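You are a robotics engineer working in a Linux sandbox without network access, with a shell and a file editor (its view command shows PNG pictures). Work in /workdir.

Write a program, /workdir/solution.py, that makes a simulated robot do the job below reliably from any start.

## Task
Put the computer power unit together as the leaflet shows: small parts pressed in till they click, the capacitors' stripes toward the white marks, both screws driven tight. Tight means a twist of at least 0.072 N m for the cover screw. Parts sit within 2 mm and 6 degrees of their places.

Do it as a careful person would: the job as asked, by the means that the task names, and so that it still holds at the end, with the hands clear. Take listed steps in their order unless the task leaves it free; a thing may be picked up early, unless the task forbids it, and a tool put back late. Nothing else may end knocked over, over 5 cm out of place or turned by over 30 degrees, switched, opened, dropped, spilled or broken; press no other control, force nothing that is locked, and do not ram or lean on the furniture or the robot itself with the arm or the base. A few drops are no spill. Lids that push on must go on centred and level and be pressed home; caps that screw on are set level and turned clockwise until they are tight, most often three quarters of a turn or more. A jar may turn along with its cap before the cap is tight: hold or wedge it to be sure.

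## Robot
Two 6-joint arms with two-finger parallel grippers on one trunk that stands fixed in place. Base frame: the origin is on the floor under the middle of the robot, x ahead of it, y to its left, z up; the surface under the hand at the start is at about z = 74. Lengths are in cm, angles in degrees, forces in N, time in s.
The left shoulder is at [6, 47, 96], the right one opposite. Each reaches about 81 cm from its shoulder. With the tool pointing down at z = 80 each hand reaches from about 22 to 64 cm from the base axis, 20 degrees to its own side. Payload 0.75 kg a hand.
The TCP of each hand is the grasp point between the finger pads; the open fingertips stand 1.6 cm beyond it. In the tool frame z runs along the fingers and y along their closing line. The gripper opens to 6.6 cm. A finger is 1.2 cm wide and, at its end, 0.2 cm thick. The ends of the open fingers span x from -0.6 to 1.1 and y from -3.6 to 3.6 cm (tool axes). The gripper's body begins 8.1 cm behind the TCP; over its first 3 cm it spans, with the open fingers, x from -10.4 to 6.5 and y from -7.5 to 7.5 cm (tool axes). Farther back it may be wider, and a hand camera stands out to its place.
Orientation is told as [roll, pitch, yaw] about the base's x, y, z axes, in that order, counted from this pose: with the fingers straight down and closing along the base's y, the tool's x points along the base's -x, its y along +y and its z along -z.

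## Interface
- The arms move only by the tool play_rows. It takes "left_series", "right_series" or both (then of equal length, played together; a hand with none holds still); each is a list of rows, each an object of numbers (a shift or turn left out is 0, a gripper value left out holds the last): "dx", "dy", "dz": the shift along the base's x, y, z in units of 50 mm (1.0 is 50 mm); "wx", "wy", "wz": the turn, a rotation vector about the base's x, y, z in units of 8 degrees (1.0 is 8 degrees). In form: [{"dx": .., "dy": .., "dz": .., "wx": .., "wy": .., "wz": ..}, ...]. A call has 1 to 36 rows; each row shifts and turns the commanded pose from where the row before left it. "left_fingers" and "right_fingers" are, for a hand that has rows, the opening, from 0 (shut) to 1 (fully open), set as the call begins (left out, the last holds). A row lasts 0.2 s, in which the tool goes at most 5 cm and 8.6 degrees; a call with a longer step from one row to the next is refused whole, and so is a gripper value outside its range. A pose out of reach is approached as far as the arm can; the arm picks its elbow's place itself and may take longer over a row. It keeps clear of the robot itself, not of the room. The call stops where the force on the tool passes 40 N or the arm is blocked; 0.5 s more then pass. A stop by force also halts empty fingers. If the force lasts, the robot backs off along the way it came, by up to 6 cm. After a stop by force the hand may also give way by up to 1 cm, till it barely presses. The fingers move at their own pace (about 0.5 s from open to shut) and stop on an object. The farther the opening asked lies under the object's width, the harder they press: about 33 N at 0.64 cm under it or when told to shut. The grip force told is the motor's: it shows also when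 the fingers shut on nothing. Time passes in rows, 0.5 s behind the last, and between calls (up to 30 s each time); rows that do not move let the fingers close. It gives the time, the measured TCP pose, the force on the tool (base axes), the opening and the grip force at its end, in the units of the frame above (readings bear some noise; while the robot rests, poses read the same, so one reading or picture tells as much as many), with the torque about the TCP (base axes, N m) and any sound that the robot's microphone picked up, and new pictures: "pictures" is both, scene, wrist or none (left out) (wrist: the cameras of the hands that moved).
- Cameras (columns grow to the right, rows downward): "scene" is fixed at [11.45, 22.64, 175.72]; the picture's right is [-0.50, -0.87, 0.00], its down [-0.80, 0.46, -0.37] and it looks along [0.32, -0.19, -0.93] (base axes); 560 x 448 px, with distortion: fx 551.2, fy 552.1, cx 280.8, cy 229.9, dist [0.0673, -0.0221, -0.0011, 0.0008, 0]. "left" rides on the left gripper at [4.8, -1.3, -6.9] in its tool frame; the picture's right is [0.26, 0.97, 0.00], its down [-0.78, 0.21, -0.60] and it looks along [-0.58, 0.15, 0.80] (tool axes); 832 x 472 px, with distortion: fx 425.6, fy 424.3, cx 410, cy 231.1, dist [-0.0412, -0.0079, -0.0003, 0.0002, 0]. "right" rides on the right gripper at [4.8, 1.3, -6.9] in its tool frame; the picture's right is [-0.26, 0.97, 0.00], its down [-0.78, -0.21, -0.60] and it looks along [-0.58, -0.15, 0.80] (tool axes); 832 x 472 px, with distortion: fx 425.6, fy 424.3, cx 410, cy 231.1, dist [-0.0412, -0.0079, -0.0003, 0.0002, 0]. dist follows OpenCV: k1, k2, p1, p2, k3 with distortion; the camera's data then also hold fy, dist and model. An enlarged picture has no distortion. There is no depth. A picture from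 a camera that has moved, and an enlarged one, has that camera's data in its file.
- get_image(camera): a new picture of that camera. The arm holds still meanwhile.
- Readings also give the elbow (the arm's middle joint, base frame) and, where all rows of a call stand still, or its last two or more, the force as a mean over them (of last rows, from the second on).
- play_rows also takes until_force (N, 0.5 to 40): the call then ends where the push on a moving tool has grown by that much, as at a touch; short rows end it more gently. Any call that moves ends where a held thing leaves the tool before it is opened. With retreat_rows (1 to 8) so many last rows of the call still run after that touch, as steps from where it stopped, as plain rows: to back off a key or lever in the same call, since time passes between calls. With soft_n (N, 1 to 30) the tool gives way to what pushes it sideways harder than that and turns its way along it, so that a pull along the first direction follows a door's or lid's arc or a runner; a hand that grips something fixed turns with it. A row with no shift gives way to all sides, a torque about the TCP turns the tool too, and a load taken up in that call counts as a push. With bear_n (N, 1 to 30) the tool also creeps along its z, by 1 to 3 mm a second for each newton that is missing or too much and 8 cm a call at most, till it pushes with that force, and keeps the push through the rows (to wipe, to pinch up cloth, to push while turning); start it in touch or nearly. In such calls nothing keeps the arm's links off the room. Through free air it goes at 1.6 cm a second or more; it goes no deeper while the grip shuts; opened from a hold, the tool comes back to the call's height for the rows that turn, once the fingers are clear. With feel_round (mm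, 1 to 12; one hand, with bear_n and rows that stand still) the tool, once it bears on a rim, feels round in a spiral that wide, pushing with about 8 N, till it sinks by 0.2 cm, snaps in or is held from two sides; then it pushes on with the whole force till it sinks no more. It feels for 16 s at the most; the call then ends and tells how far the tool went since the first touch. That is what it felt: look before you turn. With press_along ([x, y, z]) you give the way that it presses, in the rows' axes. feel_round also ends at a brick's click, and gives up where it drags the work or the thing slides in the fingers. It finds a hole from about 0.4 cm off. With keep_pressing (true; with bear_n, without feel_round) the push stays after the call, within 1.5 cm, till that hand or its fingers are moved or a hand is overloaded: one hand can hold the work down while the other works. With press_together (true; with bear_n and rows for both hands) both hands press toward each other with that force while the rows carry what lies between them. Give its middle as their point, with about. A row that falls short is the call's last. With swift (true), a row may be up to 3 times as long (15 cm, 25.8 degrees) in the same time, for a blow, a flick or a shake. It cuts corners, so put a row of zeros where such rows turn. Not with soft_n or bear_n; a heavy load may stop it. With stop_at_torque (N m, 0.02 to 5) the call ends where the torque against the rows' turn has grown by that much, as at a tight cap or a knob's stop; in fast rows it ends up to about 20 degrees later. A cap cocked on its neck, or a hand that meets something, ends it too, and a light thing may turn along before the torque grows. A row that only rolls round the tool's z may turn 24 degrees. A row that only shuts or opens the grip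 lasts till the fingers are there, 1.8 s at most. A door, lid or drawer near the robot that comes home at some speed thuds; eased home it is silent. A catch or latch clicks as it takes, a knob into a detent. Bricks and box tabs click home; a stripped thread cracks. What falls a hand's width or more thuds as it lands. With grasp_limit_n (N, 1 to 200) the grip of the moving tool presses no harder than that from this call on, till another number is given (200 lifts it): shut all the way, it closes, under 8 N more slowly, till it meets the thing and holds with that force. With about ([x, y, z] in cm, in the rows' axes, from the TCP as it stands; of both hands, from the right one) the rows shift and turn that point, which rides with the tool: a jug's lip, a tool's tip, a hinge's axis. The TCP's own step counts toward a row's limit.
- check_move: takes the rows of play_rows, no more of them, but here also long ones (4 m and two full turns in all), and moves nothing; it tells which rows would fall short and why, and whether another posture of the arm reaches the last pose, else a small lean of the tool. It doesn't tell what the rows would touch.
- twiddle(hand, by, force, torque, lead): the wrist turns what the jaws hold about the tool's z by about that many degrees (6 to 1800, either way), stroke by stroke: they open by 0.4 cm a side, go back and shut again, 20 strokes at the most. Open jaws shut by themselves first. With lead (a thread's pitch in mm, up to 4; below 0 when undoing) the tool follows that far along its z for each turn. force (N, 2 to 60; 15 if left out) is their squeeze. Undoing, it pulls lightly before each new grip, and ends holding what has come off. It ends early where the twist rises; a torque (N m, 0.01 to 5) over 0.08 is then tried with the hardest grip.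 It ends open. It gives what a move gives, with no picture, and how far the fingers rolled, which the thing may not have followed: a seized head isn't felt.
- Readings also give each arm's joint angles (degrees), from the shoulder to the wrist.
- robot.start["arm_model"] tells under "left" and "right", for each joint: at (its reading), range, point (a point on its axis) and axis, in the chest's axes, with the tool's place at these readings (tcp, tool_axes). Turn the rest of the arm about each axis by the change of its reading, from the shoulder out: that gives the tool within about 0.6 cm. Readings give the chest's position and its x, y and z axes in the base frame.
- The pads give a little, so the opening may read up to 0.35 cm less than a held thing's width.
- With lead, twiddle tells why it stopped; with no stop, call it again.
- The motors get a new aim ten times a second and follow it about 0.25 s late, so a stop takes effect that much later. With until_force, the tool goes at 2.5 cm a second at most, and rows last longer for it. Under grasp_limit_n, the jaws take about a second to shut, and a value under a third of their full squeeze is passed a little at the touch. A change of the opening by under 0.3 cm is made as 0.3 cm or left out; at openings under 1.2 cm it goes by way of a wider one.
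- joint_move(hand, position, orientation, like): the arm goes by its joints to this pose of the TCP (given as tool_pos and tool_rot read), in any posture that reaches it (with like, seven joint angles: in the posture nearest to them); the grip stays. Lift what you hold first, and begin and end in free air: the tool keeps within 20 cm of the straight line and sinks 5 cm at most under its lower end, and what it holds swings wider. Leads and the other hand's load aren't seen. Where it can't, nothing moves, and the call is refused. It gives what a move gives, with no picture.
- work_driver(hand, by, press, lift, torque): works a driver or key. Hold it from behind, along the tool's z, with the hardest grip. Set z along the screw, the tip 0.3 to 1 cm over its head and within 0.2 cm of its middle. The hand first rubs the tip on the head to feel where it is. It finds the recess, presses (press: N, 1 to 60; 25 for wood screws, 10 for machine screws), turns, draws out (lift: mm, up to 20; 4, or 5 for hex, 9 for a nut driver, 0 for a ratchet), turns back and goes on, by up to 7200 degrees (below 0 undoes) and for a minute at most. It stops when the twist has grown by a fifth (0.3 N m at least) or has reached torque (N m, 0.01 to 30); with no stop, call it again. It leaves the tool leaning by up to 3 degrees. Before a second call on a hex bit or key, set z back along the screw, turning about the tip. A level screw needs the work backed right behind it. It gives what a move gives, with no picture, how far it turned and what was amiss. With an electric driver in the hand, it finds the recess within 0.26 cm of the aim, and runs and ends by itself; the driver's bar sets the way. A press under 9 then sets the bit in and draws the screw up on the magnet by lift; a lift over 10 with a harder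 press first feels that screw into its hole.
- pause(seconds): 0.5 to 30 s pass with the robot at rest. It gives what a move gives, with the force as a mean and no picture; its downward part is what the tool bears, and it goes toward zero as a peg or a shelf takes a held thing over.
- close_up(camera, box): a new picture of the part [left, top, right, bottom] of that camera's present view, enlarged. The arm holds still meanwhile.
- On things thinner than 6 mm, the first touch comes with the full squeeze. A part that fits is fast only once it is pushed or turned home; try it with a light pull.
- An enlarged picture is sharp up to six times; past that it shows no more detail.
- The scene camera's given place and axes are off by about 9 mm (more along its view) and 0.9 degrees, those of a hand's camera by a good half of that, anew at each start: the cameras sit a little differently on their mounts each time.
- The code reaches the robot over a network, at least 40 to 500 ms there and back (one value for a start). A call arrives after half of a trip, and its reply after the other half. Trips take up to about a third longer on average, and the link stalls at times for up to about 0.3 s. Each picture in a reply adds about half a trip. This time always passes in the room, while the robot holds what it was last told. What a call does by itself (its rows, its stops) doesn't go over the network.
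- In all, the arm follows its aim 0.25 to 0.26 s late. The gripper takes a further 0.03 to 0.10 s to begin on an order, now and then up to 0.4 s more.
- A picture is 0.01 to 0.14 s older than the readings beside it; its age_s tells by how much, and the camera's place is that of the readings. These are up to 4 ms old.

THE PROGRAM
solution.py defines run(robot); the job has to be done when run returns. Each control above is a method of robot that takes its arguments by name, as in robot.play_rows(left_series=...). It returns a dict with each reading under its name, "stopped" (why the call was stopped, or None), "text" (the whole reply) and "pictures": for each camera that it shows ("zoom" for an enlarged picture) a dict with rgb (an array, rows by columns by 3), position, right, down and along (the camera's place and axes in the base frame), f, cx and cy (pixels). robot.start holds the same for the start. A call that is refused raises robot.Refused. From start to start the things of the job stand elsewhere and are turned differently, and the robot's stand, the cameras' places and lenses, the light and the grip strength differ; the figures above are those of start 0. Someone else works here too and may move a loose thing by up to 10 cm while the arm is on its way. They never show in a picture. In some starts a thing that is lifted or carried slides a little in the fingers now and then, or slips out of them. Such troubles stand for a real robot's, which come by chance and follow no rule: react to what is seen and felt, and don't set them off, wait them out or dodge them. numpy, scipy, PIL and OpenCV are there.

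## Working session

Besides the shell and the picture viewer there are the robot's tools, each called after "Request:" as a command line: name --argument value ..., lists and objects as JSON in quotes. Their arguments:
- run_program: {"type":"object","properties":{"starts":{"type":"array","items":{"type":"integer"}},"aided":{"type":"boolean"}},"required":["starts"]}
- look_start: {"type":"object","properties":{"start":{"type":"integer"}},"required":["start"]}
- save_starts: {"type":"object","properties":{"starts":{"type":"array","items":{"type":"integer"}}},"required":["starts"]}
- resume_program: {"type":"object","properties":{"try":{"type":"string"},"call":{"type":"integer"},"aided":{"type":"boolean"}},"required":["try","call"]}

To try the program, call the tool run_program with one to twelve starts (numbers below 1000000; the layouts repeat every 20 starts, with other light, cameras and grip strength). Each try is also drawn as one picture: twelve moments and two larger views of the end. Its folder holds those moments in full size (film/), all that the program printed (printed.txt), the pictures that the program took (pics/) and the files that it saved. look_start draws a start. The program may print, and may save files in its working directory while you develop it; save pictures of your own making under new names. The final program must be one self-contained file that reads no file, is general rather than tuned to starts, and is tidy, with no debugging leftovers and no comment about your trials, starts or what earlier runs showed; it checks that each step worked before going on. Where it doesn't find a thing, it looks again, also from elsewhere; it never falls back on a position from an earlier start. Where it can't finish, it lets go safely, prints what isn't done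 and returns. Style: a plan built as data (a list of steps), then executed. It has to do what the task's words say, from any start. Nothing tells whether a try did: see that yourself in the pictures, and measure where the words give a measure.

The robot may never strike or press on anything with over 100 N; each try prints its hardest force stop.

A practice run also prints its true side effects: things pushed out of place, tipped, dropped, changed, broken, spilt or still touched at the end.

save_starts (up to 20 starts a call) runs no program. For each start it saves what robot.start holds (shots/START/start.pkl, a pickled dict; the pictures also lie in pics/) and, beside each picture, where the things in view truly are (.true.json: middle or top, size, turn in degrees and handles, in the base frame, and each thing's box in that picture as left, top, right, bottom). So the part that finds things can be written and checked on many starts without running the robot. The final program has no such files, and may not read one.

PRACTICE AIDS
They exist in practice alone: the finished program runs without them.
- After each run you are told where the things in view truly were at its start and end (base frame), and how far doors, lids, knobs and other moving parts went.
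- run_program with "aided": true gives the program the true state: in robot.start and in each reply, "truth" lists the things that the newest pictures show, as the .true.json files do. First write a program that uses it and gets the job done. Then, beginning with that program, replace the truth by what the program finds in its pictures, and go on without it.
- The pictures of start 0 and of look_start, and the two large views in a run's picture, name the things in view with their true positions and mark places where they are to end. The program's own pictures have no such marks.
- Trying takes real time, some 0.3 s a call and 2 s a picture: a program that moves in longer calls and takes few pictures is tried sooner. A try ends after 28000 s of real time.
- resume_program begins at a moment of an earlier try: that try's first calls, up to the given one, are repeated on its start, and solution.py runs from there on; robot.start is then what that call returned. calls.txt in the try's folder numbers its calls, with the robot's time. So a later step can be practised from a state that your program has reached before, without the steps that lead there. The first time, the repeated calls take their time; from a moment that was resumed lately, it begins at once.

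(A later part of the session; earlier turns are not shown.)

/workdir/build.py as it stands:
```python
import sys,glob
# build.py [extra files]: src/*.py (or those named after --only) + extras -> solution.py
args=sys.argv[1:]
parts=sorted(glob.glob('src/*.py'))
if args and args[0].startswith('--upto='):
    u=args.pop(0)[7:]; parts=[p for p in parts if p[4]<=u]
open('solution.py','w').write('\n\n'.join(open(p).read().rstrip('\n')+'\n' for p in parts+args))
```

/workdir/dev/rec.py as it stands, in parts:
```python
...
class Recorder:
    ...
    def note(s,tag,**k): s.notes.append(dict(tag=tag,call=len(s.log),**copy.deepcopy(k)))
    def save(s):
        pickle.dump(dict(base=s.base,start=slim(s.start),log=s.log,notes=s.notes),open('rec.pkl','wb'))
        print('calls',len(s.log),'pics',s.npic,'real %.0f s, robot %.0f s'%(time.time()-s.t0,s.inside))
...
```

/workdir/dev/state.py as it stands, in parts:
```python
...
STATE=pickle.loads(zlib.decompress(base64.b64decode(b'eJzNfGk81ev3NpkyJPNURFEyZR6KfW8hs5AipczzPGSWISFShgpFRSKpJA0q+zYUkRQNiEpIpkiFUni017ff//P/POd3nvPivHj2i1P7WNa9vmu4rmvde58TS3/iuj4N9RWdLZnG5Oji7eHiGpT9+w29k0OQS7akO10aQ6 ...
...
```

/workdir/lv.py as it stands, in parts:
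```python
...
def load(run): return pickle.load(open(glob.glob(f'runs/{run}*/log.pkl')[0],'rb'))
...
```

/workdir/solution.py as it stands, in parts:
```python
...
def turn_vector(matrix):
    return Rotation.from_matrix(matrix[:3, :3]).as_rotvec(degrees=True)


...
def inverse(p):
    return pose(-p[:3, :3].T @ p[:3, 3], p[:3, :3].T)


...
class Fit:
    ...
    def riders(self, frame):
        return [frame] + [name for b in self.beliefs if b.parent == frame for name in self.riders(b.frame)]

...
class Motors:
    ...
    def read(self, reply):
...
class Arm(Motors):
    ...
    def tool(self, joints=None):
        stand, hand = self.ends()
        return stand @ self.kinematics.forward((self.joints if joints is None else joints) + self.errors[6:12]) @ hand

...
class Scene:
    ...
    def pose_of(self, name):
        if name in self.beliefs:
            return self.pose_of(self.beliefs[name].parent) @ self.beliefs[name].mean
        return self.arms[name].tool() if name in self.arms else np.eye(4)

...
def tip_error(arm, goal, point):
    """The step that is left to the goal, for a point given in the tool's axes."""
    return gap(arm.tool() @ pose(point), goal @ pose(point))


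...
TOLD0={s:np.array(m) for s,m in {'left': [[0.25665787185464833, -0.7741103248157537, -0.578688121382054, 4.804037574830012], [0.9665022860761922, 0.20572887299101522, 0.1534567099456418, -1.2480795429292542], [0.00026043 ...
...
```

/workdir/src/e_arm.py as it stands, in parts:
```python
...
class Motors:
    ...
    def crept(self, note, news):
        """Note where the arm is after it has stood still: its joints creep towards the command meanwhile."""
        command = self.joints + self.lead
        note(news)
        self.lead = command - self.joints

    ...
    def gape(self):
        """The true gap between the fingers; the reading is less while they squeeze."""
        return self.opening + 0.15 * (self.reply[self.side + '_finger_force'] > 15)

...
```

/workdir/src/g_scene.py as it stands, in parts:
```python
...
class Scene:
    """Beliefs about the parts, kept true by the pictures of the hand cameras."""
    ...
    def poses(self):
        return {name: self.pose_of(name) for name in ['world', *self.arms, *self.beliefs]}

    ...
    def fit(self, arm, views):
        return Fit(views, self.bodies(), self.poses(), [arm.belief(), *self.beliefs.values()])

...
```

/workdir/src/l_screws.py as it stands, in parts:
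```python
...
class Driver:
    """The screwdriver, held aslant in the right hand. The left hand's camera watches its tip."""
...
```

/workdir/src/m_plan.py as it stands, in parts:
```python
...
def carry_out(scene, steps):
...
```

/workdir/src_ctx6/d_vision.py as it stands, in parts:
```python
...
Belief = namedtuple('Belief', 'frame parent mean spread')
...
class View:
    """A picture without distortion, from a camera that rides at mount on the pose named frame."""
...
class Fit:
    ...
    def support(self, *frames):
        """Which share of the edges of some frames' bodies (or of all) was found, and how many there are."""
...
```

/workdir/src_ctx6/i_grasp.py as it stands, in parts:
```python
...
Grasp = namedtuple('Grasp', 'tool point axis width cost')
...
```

```bash
cd /workdir && cat src/l_screws.py; cat dev/rec.py dev/hooks.py dev/mk.py dev/plansim.py dev/why.py dev/env.py dev/off.py dev/t.py
```

```text
# ---------------------------------------------------------------- screws
# The fingertips run a screw down, which takes many turns; the driver then tightens it. Both work
# in clockwise strokes about the screw's axis, with the hand leaning where the screw is far away.

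HEADINGS = np.arange(0, 360, 5)
SPINS = np.array([pose(rotation=turn(angle * Z)) for angle in HEADINGS])
COVER_TOP, SHANK, HEAD_TOP, PITCH, FREE_RUN = 7.76, 1.18, 1.56, 0.07, 2300
TUBE_MOUTH, HANDLE_HEIGHT, HANDLE_WIDTH, DRIVER_LEAN = 7.54, 16.3, 3.3, 55
DRIVING_FORCE, TIGHT_TWIST = 10, 0.2
Stroke = namedtuple('Stroke', 'cost first span')


def about(centre, angle, hold):
    """The tool pose that a hold has on an upright axis through centre, at a heading."""
    return pose(centre, turn(angle * Z)) @ hold


def heading_costs(arm, terrain, centre, hold, opening):
    """How awkward a hold is at each of the headings."""
    tools = pose(centre) @ SPINS @ hold
    joints, cost = arm.joints_for(tools), stance_costs(arm, terrain, tools, opening, 1.0)
    with np.errstate(invalid='ignore'):
        jump = np.abs(joints - np.roll(joints, 1, 0)).max(1)
        return np.where(jump < 20, cost + (jump / 12)**2, np.inf)


def best_stroke(costs, spans, haste):
    """The stroke that best weighs an easy way and an easy start against a long span."""
    strokes = []
    for span in spans:
        total = np.mean([np.roll(costs, k) for k in range(span // 5 + 1)], 0) + 1.5 * costs + haste / span
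        strokes.append(Stroke(total.min(), HEADINGS[np.argmin(total)], span))
    return min(strokes)


def swing(arm, centre, hold, start, end, point=None, force=0.0):
    """Turn a hold about an upright axis from one heading to another, bearing down with a point of the hand if told."""
    angles = np.linspace(start, end, int(abs(end - start) / 6) + 2)[1:]
    path = arm.joints_for(np.array([about(centre, angle, hold) for angle in angles]))
    return arm.follow(path, force > 0, np.array([bearing(arm, point, force, joints) for joints in path]) if force else None)


def hole_of(scene, name):
    """The cover's hole that a screw stands in, in the cover's axes."""
    return np.sign(scene.beliefs[name].mean[0, 3] * SCREW_HOLE[0]) * np.array([*SCREW_HOLE, 0])


def reckon_screw(scene, name, turned):
    """Believe a screw to stand in its hole, as deep as that many degrees have taken it."""
    height = COVER_TOP - SHANK + max(FREE_RUN - turned, 0) / 360 * PITCH
    scene.put(name, 'cover', scene.pose_of('cover') @ pose(hole_of(scene, name) + height * Z), (0.03, 0.03, 0.05, 0.5, 0.5, 0.5))


def finger_hold(lean):
    """The tool pose for pinching a head on the z axis with the fingertips on z = 0, and the point that pinches."""
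    rotation, pinch = tool_rotation(0, lean), FINGERTIP + lean / 70 * X
    rise = (0.5 - abs(lean) / 70) * abs(math.sin(math.radians(lean)))
    return pose(rise * Z - rotation @ pinch, rotation), pinch


def run_down(scene, name):
    """Turn a screw in with the fingertips till it is finger-tight; they slip on it from then on."""
    def centre(height):
        return carry(scene.pose_of('cover'), hole_of(scene, name) + (COVER_TOP + height) * Z)

    def offer(arm, terrain, lean):
        stroke = best_stroke(heading_costs(arm, terrain, centre(0.2), finger_hold(lean)[0], 2.2), range(50, 171, 20), 300)
        return stroke.cost + (lean / 30)**2, stroke, arm, lean

    terrains = [(arm, scene.terrain(arm, [name])) for arm in scene.arms.values()]
    offers = [offer(arm, terrain, lean) for arm, terrain in terrains for lean in (0, 15, -15, 25, -25, 35, -35)]
    cost, (_, first, span), arm, lean = min(offers, key=lambda entry: entry[0])
    if np.isinf(cost):
        raise Trouble(f'no hand can turn the {name}')
    (hold, pinch), turned, misses = finger_hold(lean), 0.0, 0
    travel(scene, arm, about(centre(2.5), first, hold), 2.2)
    while turned < 1.15 * FREE_RUN:
        reckon_screw(scene, name, turned)
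        scene.look(arm, scene.outline_of(name, 1.0), not turned)
        trim(arm, about(centre(0.3), first, hold), pinch, 0.08, 0.25)
        lower(arm, about(centre(-0.2), first, hold), pinch, 2)
        arm.set_opening(0.0, 4)
        gained = 0.0
        if 0.6 < arm.opening < 1.0:
            swing(arm, centre(-0.05), hold, first, first - span, pinch, 2.0)
            gained = span + tip_error(arm, about(centre(0), first - span, hold), pinch)[5]
        arm.set_opening(2.2, 3)
        swing(arm, centre(0.6), hold, first - gained, first)
        turned, misses = turned + max(gained - 5, 0), 0 if gained > 20 else misses + 1
        if misses > 5:
            raise Trouble(f'the fingers get no grip on the {name}')
    glide(arm, about(centre(3.0), first, hold))
    reckon_screw(scene, name, turned)


class Driver:
    """The screwdriver, held aslant in the right hand. The left hand's camera watches its tip."""

    def __init__(self, scene):
        self.scene, self.arm, self.helper = scene, scene.arms['right'], scene.arms['left']
        self.grasp, self.taken_at = None, None

    def held(self):
        return held_by(self.scene, self.arm) == 'driver'

    def tip(self):
        return self.scene.beliefs['driver'].mean[:3, 3]

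    def hold(self):
        """The tool pose that stands the driver upright on the origin."""
        up = self.scene.beliefs['driver'].mean[:3, 2]
        across = unit(Y - up * up[1])
        rotation = np.array([np.cross(across, up), across, up])
        return pose(-rotation @ self.tip(), rotation)

    def take(self, angle=None):
        """Take the driver from its tube, at a heading that is a given one to within quarter turns."""
        scene, arm, handle = self.scene, self.arm, HANDLE_HEIGHT * Z
        scene.loosen('driver', spread_of(0.2, 0.2, 0.05, 1.5, 1.5, 0))
        if go_and_see(scene, [arm], carry(scene.pose_of('driver'), handle), 24, [Z - Y, Z - X]):
            scene.look(arm, scene.outline_of('driver', 2.0), True, 'driver')
        hold, place = pose(handle, tool_rotation(0, DRIVER_LEAN)) @ pose(-0.2 * X), scene.pose_of('driver')
        costs = heading_costs(arm, scene.terrain(arm), place[:3, 3], hold, 5.0)
        if angle is not None:
            costs += (wrapped(4 * (HEADINGS - angle)) / 8)**2
        self.taken_at = HEADINGS[np.argmin(costs)]
        tool = about((0, 0, 0), self.taken_at - heading(place[:3, 0]), hold)
        self.grasp = Grasp(tool, handle, tool[:3, 1], HANDLE_WIDTH, 0)
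        pick(scene, arm, 'driver', self.grasp)

    def look(self, target, shift, wide=False):
        """Look at the tip and a target under it, allowing that the driver has shifted so much in the hand."""
        scene, arm = self.scene, self.arm
        arm.crept(arm.read, scene.robot.pause(seconds=0.5))
        if not grips(arm, self.grasp):
            raise Trouble('the driver has slipped')
        doubt = grip_doubt(scene.beliefs['driver'].mean, self.grasp, shift) + spread_of(0.03, 0.03, 0.03, 0.1, 0.1, 0.1)
        scene.loosen('driver', doubt)
        around = np.vstack([target + corners(*[(-1.5, 1.5)] * 3), scene.pose_of('driver')[:3, 3] + 3 * Z])
        scene.look(self.helper, around, wide, 'driver')

    def watch(self, target):
        """Bring the helper's camera to see the tip over a target from two sides in turn."""
        scene, helper = self.scene, self.helper
        slants = [turn(angle * Z) @ X + rise * Z for angle in range(45, 200, 22) for rise in (0.7, 1.2)]
        choices = sorted((choice for distance in (28, 38) for choice in viewpoints(scene, helper, target, distance, slants)),
                         key=lambda choice: choice[0])
        ways = [unit((tool @ helper.mount)[:3, 3] - target) for _, _, tool in choices]
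        pairs = [(choices[j][0] + choices[k][0] + 40 * max(ways[j] @ ways[k] - 0.8, 0), k, j)
                 for j, k in itertools.combinations(range(len(choices)), 2)]
        scene.loosen('driver', spread_of(0.2, 0.2, 0.2, 0.5, 0.5, 0.1))
        for shift, k in zip((0.7, 0.0), min(pairs, default=())[1:]):
            carry_to(scene, helper, choices[k][2], FULL_OPENING)
            self.look(target, shift, True)

    def seat(self, head, angle):
        """Lower the tip into the recess of the head that head() locates, and press on it."""
        def goal(height):
            return about(head() + height * Z, angle, self.hold())

        for _ in range(6):
            for height in (0.35, 0.15):
                trim(self.arm, goal(height), self.tip(), 0.07, 0.2)
                self.look(head(), 0.03)
            lower(self.arm, goal(-0.45), self.tip())
            self.look(head(), 0.1)
            miss = self.scene.pose_of('driver')[:3, 3] - head()
            if norm(miss[:2]) < 0.15 and miss[2] < 0.05:
                self.arm.follow([self.arm.joints] * 3, True, np.array([bearing(self.arm, self.tip(), DRIVING_FORCE)] * 3))
                self.look(head(), 0.3)
                return
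            glide(self.arm, goal(0.8))
            self.look(head(), 0.15)
        raise Trouble('the driver does not find the recess')

    def twists(self, centre, first, span, force):
        """Turn clockwise in small steps, as far as the arm reaches; yields each heading and the twist read there."""
        hold = self.hold()
        for angle in range(first - 5, first - span - 1, -5):
            if not self.arm.joints_for(about(centre, angle, hold))[2] > UPPER_ARM_BEND + 8:
                return
            swing(self.arm, centre, hold, angle + 5, angle, self.tip(), force)
            yield angle, self.arm.reply['right_moment'][2]

    def stroke(self, head):
        """Drive a screw by one stroke; returns whether it came tight, and how far the hand turned.

        The joints' friction shows in the twist, so the stroke is first made in free air.
        """
        scene, arm = self.scene, self.arm
        costs = heading_costs(arm, scene.terrain(arm), head() + 0.5 * Z, self.hold(), HANDLE_WIDTH)
        cost, first, span = best_stroke(costs, range(30, 131, 10), 400)
        if np.isinf(cost):
            raise Trouble('the driver does not reach the screw')
        travel(scene, arm, about(head() + 1.5 * Z, first, self.hold()))
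        idle = dict(self.twists(head() + 1.5 * Z, first, span, 0.0))
        swing(arm, head() + 1.5 * Z, self.hold(), min(idle, default=first), first)
        self.watch(head())
        self.seat(head, first)
        park(scene, self.helper)
        tight, angle, before = False, first, 0.0
        for angle, twist in self.twists(head() - 0.3 * Z, first, first - min(idle, default=first), DRIVING_FORCE):
            tight = min(twist - idle[angle], before + 0.1) > TIGHT_TWIST
            before = twist - idle[angle]
            if tight:
                break
        arm.follow([arm.joints] * 3, True)
        glide(arm, shifted(arm.tool(), 1.5 * Z))
        return tight, first - angle

    def put_back(self):
        """Stand the driver in its tube, turned as it was."""
        scene, arm, stand = self.scene, self.arm, np.array([*DRIVER_STAND, 0])

        def goal(height):
            return about(stand + height * Z, self.taken_at, self.hold())

        travel(scene, arm, goal(TUBE_MOUTH + 1.5))
        self.watch(stand + TUBE_MOUTH * Z)
        for _ in range(4):
            trim(arm, goal(TUBE_MOUTH + 0.6), self.tip(), 0.1)
            lower(arm, goal(TUBE_MOUTH - 0.9), self.tip())
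            self.look(stand + TUBE_MOUTH * Z, 0.1)
            miss = scene.pose_of('driver')[:3, 3] - stand
            if norm(miss[:2]) < 0.6 and miss[2] < TUBE_MOUTH - 0.4:
                break
            glide(arm, goal(TUBE_MOUTH + 1.0))
            self.look(stand + TUBE_MOUTH * Z, 0.3)
        else:
            raise Trouble('the driver does not find its tube')
        park(scene, self.helper)
        glide(arm, goal(0.7))
        lower(arm, goal(-0.1), self.tip())
        let_go(scene, arm, 'driver', self.grasp, 'world')
        glide(arm, shifted(arm.tool(), 4.0 * Z))


def tighten(scene, name):
    """Drive a screw till its twist rises.

    The bit takes the cross only every quarter turn. Where a stroke is shorter than that, the driver
    is taken anew, so that the next stroke goes on where the last one ended.
    """
    driver, angle, setbacks = scene.driver, None, 0
    for _ in range(24):
        try:
            if not driver.held():
                driver.take(angle)
            tight, span = driver.stroke(lambda: carry(scene.pose_of(name), HEAD_TOP * Z))
            if tight:
                return
            if span < 100:
                angle = driver.taken_at + span - 10
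                driver.put_back()
        except Trouble as trouble:
            print(f'Setback: {trouble}.')
            setbacks += 1
            if setbacks > 4:
                raise
            if driver.held():
                driver.put_back()
    raise Trouble(f'the {name} does not come tight')


def stow_driver(scene):
    if scene.driver.held():
        scene.driver.put_back()
import pickle,time,traceback,copy
np.set_printoptions(precision=2,suppress=True,linewidth=200)
class Recorder:
    def __init__(s,robot):
        s.robot=robot; s.start=robot.start; s.Refused=robot.Refused; s.log=[]; s.notes=[]; s.npic=0; s.t0=time.time(); s.inside=0
    def __getattr__(s,name):
        if name.startswith('__'): raise AttributeError(name)
        def call(**k):
            t=time.time(); r=getattr(s.robot,name)(**k); s.inside+=time.time()-t
            for p in (r.get('pictures') or {}).values(): p['index']=s.npic; s.npic+=1
            s.log.append((name,k,slim(r))); return r
        return call
    def note(s,tag,**k): s.notes.append(dict(tag=tag,call=len(s.log),**copy.deepcopy(k)))
    def save(s):
        pickle.dump(dict(base=s.base,start=slim(s.start),log=s.log,notes=s.notes),open('rec.pkl','wb'))
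        print('calls',len(s.log),'pics',s.npic,'real %.0f s, robot %.0f s'%(time.time()-s.t0,s.inside))
def slim(r):
    r=dict(r); r['pictures']={c:{k:v for k,v in p.items() if k!='rgb'} for c,p in (r.get('pictures') or {}).items()}; return r
def instrument(robot):
    old=Scene.adopt
    def adopt(S,arm,fit):
        robot.note('look',side=arm.side,poses=fit.poses,before=S.poses(),mount=arm.mount,gape=arm.gape(),pics=[v.index for v in fit.views],support={n:fit.support(n) for n in fit.poses},parents={n:b.parent for n,b in S.beliefs.items()})
        old(S,arm,fit)
    Scene.adopt=adopt
    init=View.__init__
    def vinit(v,picture,*a,**k): init(v,picture,*a,**k); v.index=picture.get('index')
    View.__init__=vinit
def snapshot(S,tag):
    st=dict(beliefs={n:tuple(b) for n,b in S.beliefs.items()},extra={k:v for k,v in vars(S).items() if k not in('robot','arms','beliefs')},
            arms={s:{k:v for k,v in vars(a).items() if k not in('robot','kinematics','reply')} for s,a in S.arms.items()},
            wide={s:{k:(v[:0] if k=='rgb' and 0 else v) for k,v in S.robot.start['pictures'][s].items() if k!='rgb'} for s in S.arms})
    S.robot.note('snap',name=tag,state=st); print('SNAP',tag,'call',len(S.robot.log)+S.robot.base,flush=True)
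def restore(robot,st):
    robot.start=dict(robot.start); robot.start['pictures']={s:dict(p,rgb=np.zeros((472,832,3),np.uint8)) for s,p in st['wide'].items()}
    S=Scene(robot); S.beliefs={n:Belief(*b) for n,b in st['beliefs'].items()}; vars(S).update(st['extra'])
    for s,a in S.arms.items():
        vars(a).update(st['arms'][s])
        if 'told_mount' not in st['arms'][s]: a.told_mount=TOLD0[s]
        a.crept(a.read,robot.start)
    return S
Recorder.base=0
TOLD0={s:np.array(m) for s,m in {'left': [[0.25665787185464833, -0.7741103248157537, -0.578688121382054, 4.804037574830012], [0.9665022860761922, 0.20572887299101522, 0.1534567099456418, -1.2480795429292542], [0.00026043144404004664, -0.5986892648373568, 0.8009813333305389, -6.905846829617829], [0.0, 0.0, 0.0, 1.0]], 'right': [[-0.25620152866852064, -0.7746355652753939, -0.5781872687273419, 4.755389290191996], [0.9666227621871533, -0.2059967606978659, -0.1523344025611542, 1.2461388001309643], [-0.0011010583957298762, -0.5979172815636428, 0.801557054786465, -6.911006496128863], [0.0, 0.0, 0.0, 1.0]]}.items()}
"""mk.py RUN SNAPNAME xN.py : build a solution.py that resumes from a snapshot (STATE is embedded)."""
import sys,pickle,glob,base64,zlib,subprocess
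run,name,x=sys.argv[1:4]
R=pickle.load(open(sorted(glob.glob(f'/workdir/runs/{run}*'))[0]+'/rec.pkl','rb'))
n=[n for n in R['notes'] if n['tag']=='snap' and n['name']==name][-1]
base=R.get('base',0)+n['call']
open('/workdir/dev/state.py','w').write('import base64,zlib\nSTATE=pickle.loads(zlib.decompress(base64.b64decode(%r)))\nRecorder.base=%d\n'%(base64.b64encode(zlib.compress(pickle.dumps(n['state']))),base))
subprocess.run(['python3','build.py','dev/rec.py','dev/hooks.py','dev/state.py',x],cwd='/workdir'); print('resume at call',base)
exec(open('/workdir/dev/off.py').read())
import json
Motors.may_reach=lambda s,j: True
def scene_for(s):
    st=pickle.load(open(f'shots/{s}/start.pkl','rb')); S=Scene(Fake({'start':st})); T={}
    for c in ('scene','left','right'):
        for t in json.load(open(f'shots/{s}/pics/000_{c}.true.json'))['things']:
            if not any(u['centre']==t['centre'] for u in T.get(t['name'],[])): T.setdefault(t['name'],[]).append(t)
    W=np.array([*T['brown work board'][0]['centre'][:2],75.2])
    for a in S.arms.values(): a.stand=pose(-W)
    S.put('driver','world',pose((-8.76,-31.1,0)),[.1]*6)
    for n,k in KIND.items():
        for j,t in enumerate(T.get(n,[])):
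            yaw=t['yaw']+90 if k in('fan','cover') else t['yaw']+np.random.choice([90,-90])
            S.put(k if k in('fan','cover','choke') else f'{k} {j+1}','world',pose((*(np.array(t['centre'])-W)[:2],0),turn(yaw*Z))@LOOSE[k][1][0],[.1]*6)
    return S,W
def lean_of(T): return math.degrees(math.acos(min(1,-T[2,2])))
if __name__=='__main__':
  for s in eval(sys.argv[1]):
    np.random.seed(s)
    S,W=scene_for(s); out='== %d %s'%(s,W[:2])
    for title,step,*args in PLAN:
        if step is not install: continue
        name,F=args
        if name not in S.beliefs: out+=f' | {name} ?'; continue
        out+=f' | {name[:3]+name[-1]}'
        for it in range(5):
            here=S.pose_of(name); seats=free_seats(S,name,F); goals=pose(F.drop*Z)@S.pose_of(F.parent)@seats; t=time.time()
            try: m=plan_move(S,name,goals,F.gates[0][2]+1.5-F.drop,[])
            except Trouble as e: out+=' FAIL'; m=None; break
            c0=grasp_costs(m.arm,S.terrain(m.arm),here[None],[m.grasp],3)[0,0]; c1=grasp_costs(m.arm,S.terrain(m.arm,[name]),m.target[None],[m.grasp],3)[0,0]
            out+=' %s%.0f>%.0f'%(m.arm.side[0].upper(),lean_of(here@m.grasp.tool),lean_of(m.target@m.grasp.tool))+('(%.0f,%.0f)'%(c0,c1) if max(c0,c1)>3.5 else '')+(' %.0fs'%(time.time()-t) if time.time()-t>8 else '')
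            if m.final: break
            S.put(name,'world',m.target,[.1]*6)
        S.put(name,F.parent,shifted(m.target,-F.drop*Z) if m and m.final else S.pose_of(F.parent)@seats[0],[.1]*6)
    print(out,flush=True)
exec(open('/workdir/dev/plansim.py').read().split("if __name__")[0])
def why(S,arm,terrain,place,grasps,lift,top=6):
    rows=[]
    for g in grasps:
        t=place@g.tool; lean=math.degrees(math.acos(np.clip(-t[2,2],-1,1)))
        if lean>STEEPEST_LEAN: continue
        j=arm.joints_for(t[None]); s0=strain(j)[0]; s1=strain(arm.joints_for(shifted(t,lift*Z)[None]))[0]
        o=hand_outline(g.width+2*LEAST_PLAY); pts=carry(t,o[:,:3]); room=terrain.room(pts,o[:,3].astype(int)); k=np.argmin(room)
        fc=terrain.forearm_clearance(arm,j)[0] if np.isfinite(j).all() else np.nan
        bad=(not np.isfinite(s0))*2+(not np.isfinite(s1))*1+max(-room[k],0)
        rows.append((bad,'%s lean %2.0f z(%5.2f %5.2f) cam %4.0f w%.1f strain %.1f %.1f room %.2f at tool%s world%s fore %.1f'%(arm.side[0],lean,t[0,2],t[1,2],heading(t[:3,0]),g.width,s0,s1,room[k],o[k],pts[k],fc)))
    for b,r in sorted(rows)[:top]: print('  ',r)
def install_before(S,upto):
    for name,parent,seat in [('board','case',BOARD_SEAT),('fuse','board',(*FUSE_CLIPS,1.1)),('choke','board',(*CHOKE_SOCKET,.1)),('card','board',(*CARD_SLOT,.17)),('capacitor 1','board',(*RINGS[1],0.08)),('capacitor 2','board',(*RINGS[0],0.08)),('fan','case',(*FAN_SLOT,.2)),('cover','case',(0,0,.7))]:
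        if name==upto: return S.pose_of(parent)@pose(seat)
        S.put(name,parent,S.pose_of(parent)@pose(seat),[.1]*6)
import sys,glob,pickle,time
for _f in sorted(glob.glob('/workdir/src/*.py')): exec(compile(open(_f).read(),_f,'exec'))
exec(open('/workdir/dev/ortho.py').read())
sys.path.insert(0,'/workdir')
from lv import load,sheet
np.set_printoptions(precision=2,suppress=True,linewidth=200)
def campose(p,W): return pose(p['position']-np.array(W),Rotation.from_matrix(np.c_[p['right'],p['down'],p['along']]).as_matrix())
def readpose(r,h): return pose(r[h+'_tool_pos'],Rotation.from_euler('xyz',r[h+'_tool_rot'],degrees=True).as_matrix()@DOWN)
def loadrec(run):
    d=sorted(glob.glob(f'/workdir/runs/{run}*'))[0]; R=pickle.load(open(d+'/rec.pkl','rb')); R['dir']=d
    R['files']=[f for f in sorted(glob.glob(d+'/pics/*.png'),key=lambda f:int(f.split('/')[-1].split('_')[0])) if not f.split('/')[-1].startswith('000')]
    npic=sum(len(r['pictures']) for n,k,r in R['log']); R['files']=R['files'][len(R['files'])-npic:]
    for c,p in R['start']['pictures'].items() if not R.get('base') else ():
        try: p['rgb']=cv2.imread(f'{d}/pics/000_{c}.png')[:,:,::-1]
        except Exception: pass
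    return R
def picof(R,p):
    if isinstance(p,int): p=[q for n,k,r in R['log'] for q in r['pictures'].values()][p]
    return dict(p,rgb=np.ascontiguousarray(cv2.imread(R['files'][p['index']])[:,:,::-1]))
def refit(R,note,S=None):
    """Fit of a recorded look, at its recorded poses."""
    side=note['side']; views=[View(picof(R,i),side,note['mount'],finger_bodies(side,note['gape'],True)) for i in note['pics']]
    bodies=[Body(MESHES['bench'],'world')]+[Body(MESHES[kind_of(n)],n) for n in note['parents']]
    B=[Belief(side,'world',note['poses'][side],spread_of(.1,.1,.1,.5,.5,.5))]+[Belief(n,p,inverse(note['poses'][p])@note['poses'][n],spread_of(.1,.1,.1,2,2,2)) for n,p in note['parents'].items()]
    return Fit(views,bodies,note['poses'],B)
def looks(R): return [n for n in R['notes'] if n['tag']=='look']
def mont(ims,cols,out='/workdir/v/a.png',w=None):
    w=w or 1200//cols; ims=[cv2.resize(i,(w,w*i.shape[0]//i.shape[1]),interpolation=cv2.INTER_AREA) for i in ims]; h=max(i.shape[0] for i in ims)
    ims=[np.pad(i,((0,h-i.shape[0]),(0,0),(0,0))) for i in ims]; ims+=[ims[0]*0]*(-len(ims)%cols)
    cv2.imwrite(out,np.vstack([np.hstack(ims[i:i+cols]) for i in range(0,len(ims),cols)])[:,:,::-1])
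def shown(R,note,k=-1,dots=True):
    f=refit(R,note).draw()
    for d in f.drawings: d.match(f.poses,4*d.view.zoom); d.pull(f.poses,f.names,0.8)
    return overlay(f.drawings[k],f.poses) if dots else f.views[k].rgb
exec(open('/workdir/dev/env.py').read())
class Fake:
    def __init__(s,R): s.start=R['start']
def truth_of(R):
    T={}
    for r in [R['start']]+[l[2] for l in R['log']]:
        for t in r.get('truth') or []:
            if not any(u['centre']==t['centre'] for u in T.get(t['name'],[])): T.setdefault(t['name'],[]).append(t)
    return T
def survey_views(R):
    """yields (scene, arm, tag, picture) in order, with readings set"""
    S=Scene(Fake(R)); notes={n['call']:n for n in R['notes']}
    for i,(name,k,r) in enumerate(R['log']):
        for a in S.arms.values():
            if name=='play_rows' and a.side+'_series' in k: a.read(r)
        if i+1 in notes:
            n=notes[i+1]; a=S.arms[n['side']]
            if n['tag']=='high': a.mount=n['mount']
            yield S,a,n['tag'],picof(R,r['pictures'][a.side])
def register(S,a,pic,R):
    own=View(pic,'base',a.reading@a.mount); p=R['start']['pictures']['scene']; sc=View(p,'base',camera_pose(p))
    v=View(pic,a.side,a.mount,finger_bodies(a.side,a.opening,True)); out=[]
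    for stand in (inverse(locate_bench([own])),inverse(locate_bench([own,sc])),S.arms['left'].ends()[0]):
        a.stand=stand
        f=S.fit(a,[v]); f.search(a.side,a.belief().spread,(16,8,4)).refine(12,8,5,4); out.append((f.support()[0],stand,f))
        if out[-1][0]>0.68: break
    _,a.stand,f=max(out,key=lambda o:o[0]); return f
KIND={'supply cover':'cover','case fan':'fan','capacitor':'capacitor','copper choke':'choke','cover screw':'screw'}
exec(open('/workdir/dev/off.py').read())
exec(open('/workdir/dev/rec.py').read()); exec(open('/workdir/dev/hooks.py').read())
def scene_at(run,name):
    R=loadrec(run); n=[n for n in R['notes'] if n['tag']=='snap' and n['name']==name][-1]
    rep=[r for c,k,r in R['log'][:n['call']] if 'left_tool_pos' in r][-1]
    return restore(Fake({'start':rep}),n['state'])
```

```bash
cd /workdir && cat > dev/hooks.py <<'EOF'
def instrument(robot):
    old=Scene.adopt
    def adopt(S,arm,fit):
        robot.note('look',side=arm.side,poses=fit.poses,before=S.poses(),mount=arm.mount,gape=arm.gape(),pics=[v.index for v in fit.views],support={n:fit.support(n) for n in fit.poses},parents={n:b.parent for n,b in S.beliefs.items()})
        old(S,arm,fit)
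    Scene.adopt=adopt
    init=View.__init__
    def vinit(v,picture,*a,**k): init(v,picture,*a,**k); v.index=picture.get('index')
    View.__init__=vinit
def snapshot(S,tag):
    st=dict(beliefs={n:tuple(b) for n,b in S.beliefs.items()},extra={k:v for k,v in vars(S).items() if k not in('robot','arms','beliefs','driver')},
            driver={k:(tuple(v) if k=='grasp' and v is not None else v) for k,v in vars(S.driver).items() if k not in ('scene','arm','helper')} if hasattr(S,'driver') else {},
            arms={s:{k:v for k,v in vars(a).items() if k not in('robot','kinematics','reply')} for s,a in S.arms.items()},
            wide={s:{k:v for k,v in S.robot.start['pictures'][s].items() if k!='rgb'} for s in S.arms})
    S.robot.note('snap',name=tag,state=st); print('SNAP',tag,'call',len(S.robot.log)+S.robot.base,flush=True)
def restore(robot,st):
    robot.start=dict(robot.start); robot.start['pictures']={s:dict(p,rgb=np.zeros((472,832,3),np.uint8)) for s,p in st['wide'].items()}
    S=Scene(robot); S.beliefs={n:Belief(*b) for n,b in st['beliefs'].items()}; vars(S).update(st['extra'])
    S.driver=Driver(S); vars(S.driver).update({k:(Grasp(*v) if k=='grasp' and v is not None else v) for k,v in st.get('driver',{}).items()})
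    for s,a in S.arms.items():
        vars(a).update(st['arms'][s])
        if 'told_mount' not in st['arms'][s]: a.told_mount=TOLD0[s]
        a.crept(a.read,robot.start)
    return S
Recorder.base=0
EOF
grep '^TOLD0' src_ctx6/../dev/hooks.py 2>/dev/null | head -c 100; ls src_ctx6; git status 2>/dev/null | head -3
```

```text
a_geom.py
b_mesh.py
c_models.py
d_vision.py
e_arm.py
f_terrain.py
g_scene.py
h_search.py
i_grasp.py
j_skills.py
k_screws.py
```

```bash
cd /workdir && cat src/a_geom.py | sed -n 1,128p
```

```text
import itertools
import math

import cv2
import numpy as np
from scipy.spatial.transform import Rotation

# ---------------------------------------------------------------- geometry
# Lengths are in cm and angles in degrees; a pose is a 4 x 4 matrix.

X, Y, Z = np.eye(3)


def turn(vector):
    """Rotation matrix of a rotation vector."""
    return cv2.Rodrigues(np.radians(np.asarray(vector, float)))[0]


def turn_vector(matrix):
    return Rotation.from_matrix(matrix[:3, :3]).as_rotvec(degrees=True)


def pose(position=(0, 0, 0), rotation=None):
    result = np.eye(4)
    result[:3, 3] = position
    if rotation is not None:
        result[:3, :3] = rotation
    return result


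def inverse(p):
    return pose(-p[:3, :3].T @ p[:3, 3], p[:3, :3].T)


def carry(p, points):
    return np.asarray(points, float) @ p[:3, :3].T + p[:3, 3]


def shifted(p, shift):
    return pose(p[:3, 3] + shift, p[:3, :3])


def nudged(p, step):
    """The pose shifted by step[:3] and turned about its own origin by step[3:]."""
    return pose(p[:3, 3] + step[:3], turn(step[3:]) @ p[:3, :3])


def gap(a, b):
    """The step that takes pose a to pose b."""
    return np.r_[b[:3, 3] - a[:3, 3], turn_vector(b[:3, :3] @ a[:3, :3].T)]


def norm(vector):
    return float(np.linalg.norm(vector))


def unit(vector):
    return np.asarray(vector, float) / max(norm(vector), 1e-12)


def wrapped(angle):
    return (angle + 180.0) % 360.0 - 180.0


def heading(vector):
    return math.degrees(math.atan2(vector[1], vector[0]))


DOWN = turn(180 * Y)


def tool_rotation(yaw, lean=0.0, roll=0.0):
    """Fingers down, turned by yaw; a lean over 0 lowers the camera's side."""
    return turn(yaw * Z) @ turn(-lean * Y) @ turn(roll * X) @ DOWN


# ---------------------------------------------------------------- kinematics

UPPER_ARM, UPPER_ARM_BEND, FOREARM, HAND = 30.585, 11.227, 30.0, 19.97
JOINT_LOW = np.array([-175.0, -104.0, 2.0, -175.0, -105.0, -175.0])
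JOINT_HIGH = np.array([175.0, 70.0, 178.0, 175.0, 126.0, 175.0])


class Kinematics:
    """Joint angles to tool pose and back, for one arm."""

    def __init__(self, shoulder, sense):
        self.shoulder = np.asarray(shoulder, float)
        self.sense = sense

    def chain(self, q):
        """The tool pose, and the point and axis of each joint."""
        s = self.sense
        base = turn(s * q[0] * Z)
        elbow = self.shoulder + UPPER_ARM * base @ turn((q[1] + UPPER_ARM_BEND) * Y)[:, 2]
        fore = base @ turn((q[1] + q[2]) * Y) @ turn(s * q[3] * Z)
        wrist = elbow + FOREARM * fore[:, 2]
        tool = fore @ turn(q[4] * Y) @ turn(s * q[5] * Z)
        points = np.array([self.shoulder, self.shoulder, elbow, wrist, wrist, wrist])
        axes = np.array([s * Z, base[:, 1], base[:, 1], s * fore[:, 2], fore[:, 1], s * tool[:, 2]])
        return pose(wrist + HAND * tool[:, 2], tool), points, axes

    def forward(self, q):
        return self.chain(q)[0]

    def jacobian(self, q):
        tool, points, axes = self.chain(q)
        return np.vstack([np.radians(np.cross(axes, tool[:3, 3] - points)).T, axes.T])

    def backward(self, tools):
        """Joint angles with the elbow up for a pose or a stack of poses; NaN where out of reach."""
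        wrist = tools[..., :3, 3] - HAND * tools[..., :3, 2] - self.shoulder
        reach = np.linalg.norm(wrist, axis=-1)
        reach = np.where((reach > 8.0) & (reach < UPPER_ARM + FOREARM), reach, np.nan)
        swing = np.arctan2(wrist[..., 1], wrist[..., 0])
        slope = np.arccos(wrist[..., 2] / reach)
        upper = slope - np.arccos((UPPER_ARM**2 + reach**2 - FOREARM**2) / (2 * UPPER_ARM * reach))
        lower = slope + np.arccos((FOREARM**2 + reach**2 - UPPER_ARM**2) / (2 * FOREARM * reach))
        outward = np.stack([np.cos(swing), np.sin(swing), 0 * swing], -1)
        along = outward * np.sin(lower)[..., None] + Z * np.cos(lower)[..., None]
        across = np.cross(Z, outward)
        rest = np.stack([np.cross(across, along), across, along], -2) @ tools[..., :3, :3]
        bend = np.arccos(np.clip(rest[..., 2, 2], -1, 1))
        twist = np.arctan2(rest[..., 1, 2], rest[..., 0, 2])
        roll = np.arctan2(rest[..., 2, 1], -rest[..., 2, 0])
        upper = upper - np.radians(UPPER_ARM_BEND)
        s = self.sense
        return np.degrees(np.stack([s * swing, upper, lower - upper, s * twist, bend, s * roll], -1))
```

```bash
cd /workdir && cat >> dev/hooks.py <<'EOF'
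TOLD0={s:np.array(m) for s,m in {'left': [[0.25665787185464833, -0.7741103248157537, -0.578688121382054, 4.804037574830012], [0.9665022860761922, 0.20572887299101522, 0.1534567099456418, -1.2480795429292542], [0.00026043144404004664, -0.5986892648373568, 0.8009813333305389, -6.905846829617829], [0.0, 0.0, 0.0, 1.0]], 'right': [[-0.25620152866852064, -0.7746355652753939, -0.5781872687273419, 4.755389290191996], [0.9666227621871533, -0.2059967606978659, -0.1523344025611542, 1.2461388001309643], [-0.0011010583957298762, -0.5979172815636428, 0.801557054786465, -6.911006496128863], [0.0, 0.0, 0.0, 1.0]]}.items()}
EOF
cat > dev/full.py <<'EOF'
def short(T): return '(%.2f %.2f %.2f|%.0f %.0f %.0f)'%(*T[:3,3],*turn_vector(T))
def trace(robot):
    G=globals()
    def say(*a): print('  [%d t%.0f]'%(len(robot.log)+robot.base,next((r['time'] for n,k,r in reversed(robot.log) if 'time' in r),0)),*a,flush=True)
    def wrap(owner,name,tell):
        old=owner[name] if isinstance(owner,dict) else getattr(owner,name)
        def new(*a,**k):
            t=time.process_time(); r=old(*a,**k); m=tell(r,time.process_time()-t,*a,**k)
            if m: say(m)
            return r
        owner.__setitem__(name,new) if isinstance(owner,dict) else setattr(owner,name,new)
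    def look(fit,t,S,arm,around=None,wide=True,focus=None):
        s='look %s%s reg %.2f/%d'%(arm.side[0],'w'*wide+'z'*(around is not None),*fit.support('world',*fit.riders('case')))
        if focus: s+=' %s %.2f/%d %s'%(focus,*fit.support(focus),short(inverse(S.pose_of('case'))@S.pose_of(focus)))
        return s+' pic %s'%fit.views[-1].index
    wrap(Scene,'look',look)
    wrap(Scene,'forget',lambda r,t,S,n:'FORGET '+n)
    wrap(G,'spot_part',lambda r,t,S,a,v,n:r and 'spotted %s %s'%(n,short(S.pose_of(n))))
    wrap(G,'plan_move',lambda m,t,S,n,*a:'PLAN %s %s lean %.0f>%.0f w%.1f final %s to %s cpu %.0f'%(n,m.arm.side,*[math.degrees(math.acos(min(1,-(p@m.grasp.tool)[2,2]))) for p in (S.pose_of(n),m.target)],m.grasp.width,m.final,short(m.target),t))
    wrap(G,'trim',lambda r,t,a,g,p,*x:'trim left %s'%tip_error(a,g,p))
    wrap(G,'lower',lambda r,t,a,g,p,*x:'lower left %s F %s'%(tip_error(a,g,p),a.force))
    wrap(G,'press',lambda r,t,a,p,m:'pressed clicks %d'%a.clicks)
    wrap(G,'pick',lambda r,t,S,a,n,g:'picked %s opening %.2f'%(n,a.opening))
    wrap(G,'travel',lambda r,t,S,a,g,o=None:'travel %s %s q %s cpu %.1f'%(a.side,short(a.tool()),np.round(a.joints).astype(int),t))
    wrap(G,'examine',lambda r,t,S,n:'examined %s %s'%(n,short(S.pose_of(n))))
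    wrap(G,'sits_right',lambda r,t,S,a,n,f:'sits_right %s %s'%(r,short(S.beliefs[n].mean)))
    wrap(G,'best_stroke',lambda r,t,*a:len(a[1])>8 and 'stroke %s'%(r,))
    wrap(G,'reckon_screw',lambda r,t,S,n,turned:'turned %.0f'%turned)
    wrap(Motors,'play',lambda r,t,a,*x,**k:(not r or 'heard' in a.reply['text']) and 'PLAY %s %s: %s'%(a.side,r,' | '.join(l for l in a.reply['text'].split('\n') if any(w in l for w in ('heard','stop','reach')))[:200]))
    tw=Driver.twists
    def twists(D,c,first,span,force):
        got=[]
        try:
            for x in tw(D,c,first,span,force): got.append(x[1]); yield x
        finally: say('twists from',first,'F',force,np.array(got))
    Driver.twists=twists
    wrap(Driver,'stroke',lambda r,t,*a:'STROKE %s'%(r,))
    wrap(Driver,'seat',lambda r,t,D,head,angle:'seated %s'%(D.scene.pose_of('driver')[:3,3]-head()))
def run(robot):
    robot=Recorder(robot); instrument(robot); trace(robot)
    try:
        if 'STATE' in globals(): S=restore(robot,STATE); S.last_seen=getattr(S,'last_seen',{}); S.doubts=getattr(S,'doubts',[])
        else: S=Scene(robot); S.driver=Driver(S)
        def snapped(k,f):
            def g(S,*a): f(S,*a); snapshot(S,'s%d'%k)
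            return g
        carry_out(S,[(t,snapped(k,f),*a) for k,(t,f,*a) in enumerate(PLAN) if FIRST<=k<=LAST])
    except Exception: print(traceback.format_exc()[-1500:])
    robot.save()
EOF
cat > dev/mk.py <<'EOF'
"""mk.py [RUN SNAP] [last]: traced build of solution.py; with RUN and SNAP (sK) it resumes after that plan step."""
import sys,pickle,glob,base64,zlib,subprocess
a=sys.argv[1:]; text=''; first=0; x=[p for p in a if p.endswith('.py')]; a=[p for p in a if p not in x]
if len(a)>=2:
    run,name=a[:2]; a=a[2:]
    R=pickle.load(open(sorted(glob.glob(f'/workdir/runs/{run}*'))[0]+'/rec.pkl','rb'))
    n=[n for n in R['notes'] if n['tag']=='snap' and n['name']==name][-1]
    base=R.get('base',0)+n['call']; first=int(name[1:])+1 if name[1:].isdigit() else 0
    text='import base64,zlib\nSTATE=pickle.loads(zlib.decompress(base64.b64decode(%r)))\nRecorder.base=%d\n'%(base64.b64encode(zlib.compress(pickle.dumps(n['state']))),base)
    print('resume at call',base)
open('/workdir/dev/state.py','w').write(text+'FIRST,LAST=%d,%d\n'%(first,int(a[0]) if a else 99))
subprocess.run(['python3','build.py','dev/rec.py','dev/hooks.py','dev/state.py','dev/full.py',*x],cwd='/workdir')
EOF
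python3 dev/mk.py && python3 -c "exec(open('solution.py').read())" && python3 -m pyflakes solution.py 2>/dev/null | head
```

```text
(no output)
```

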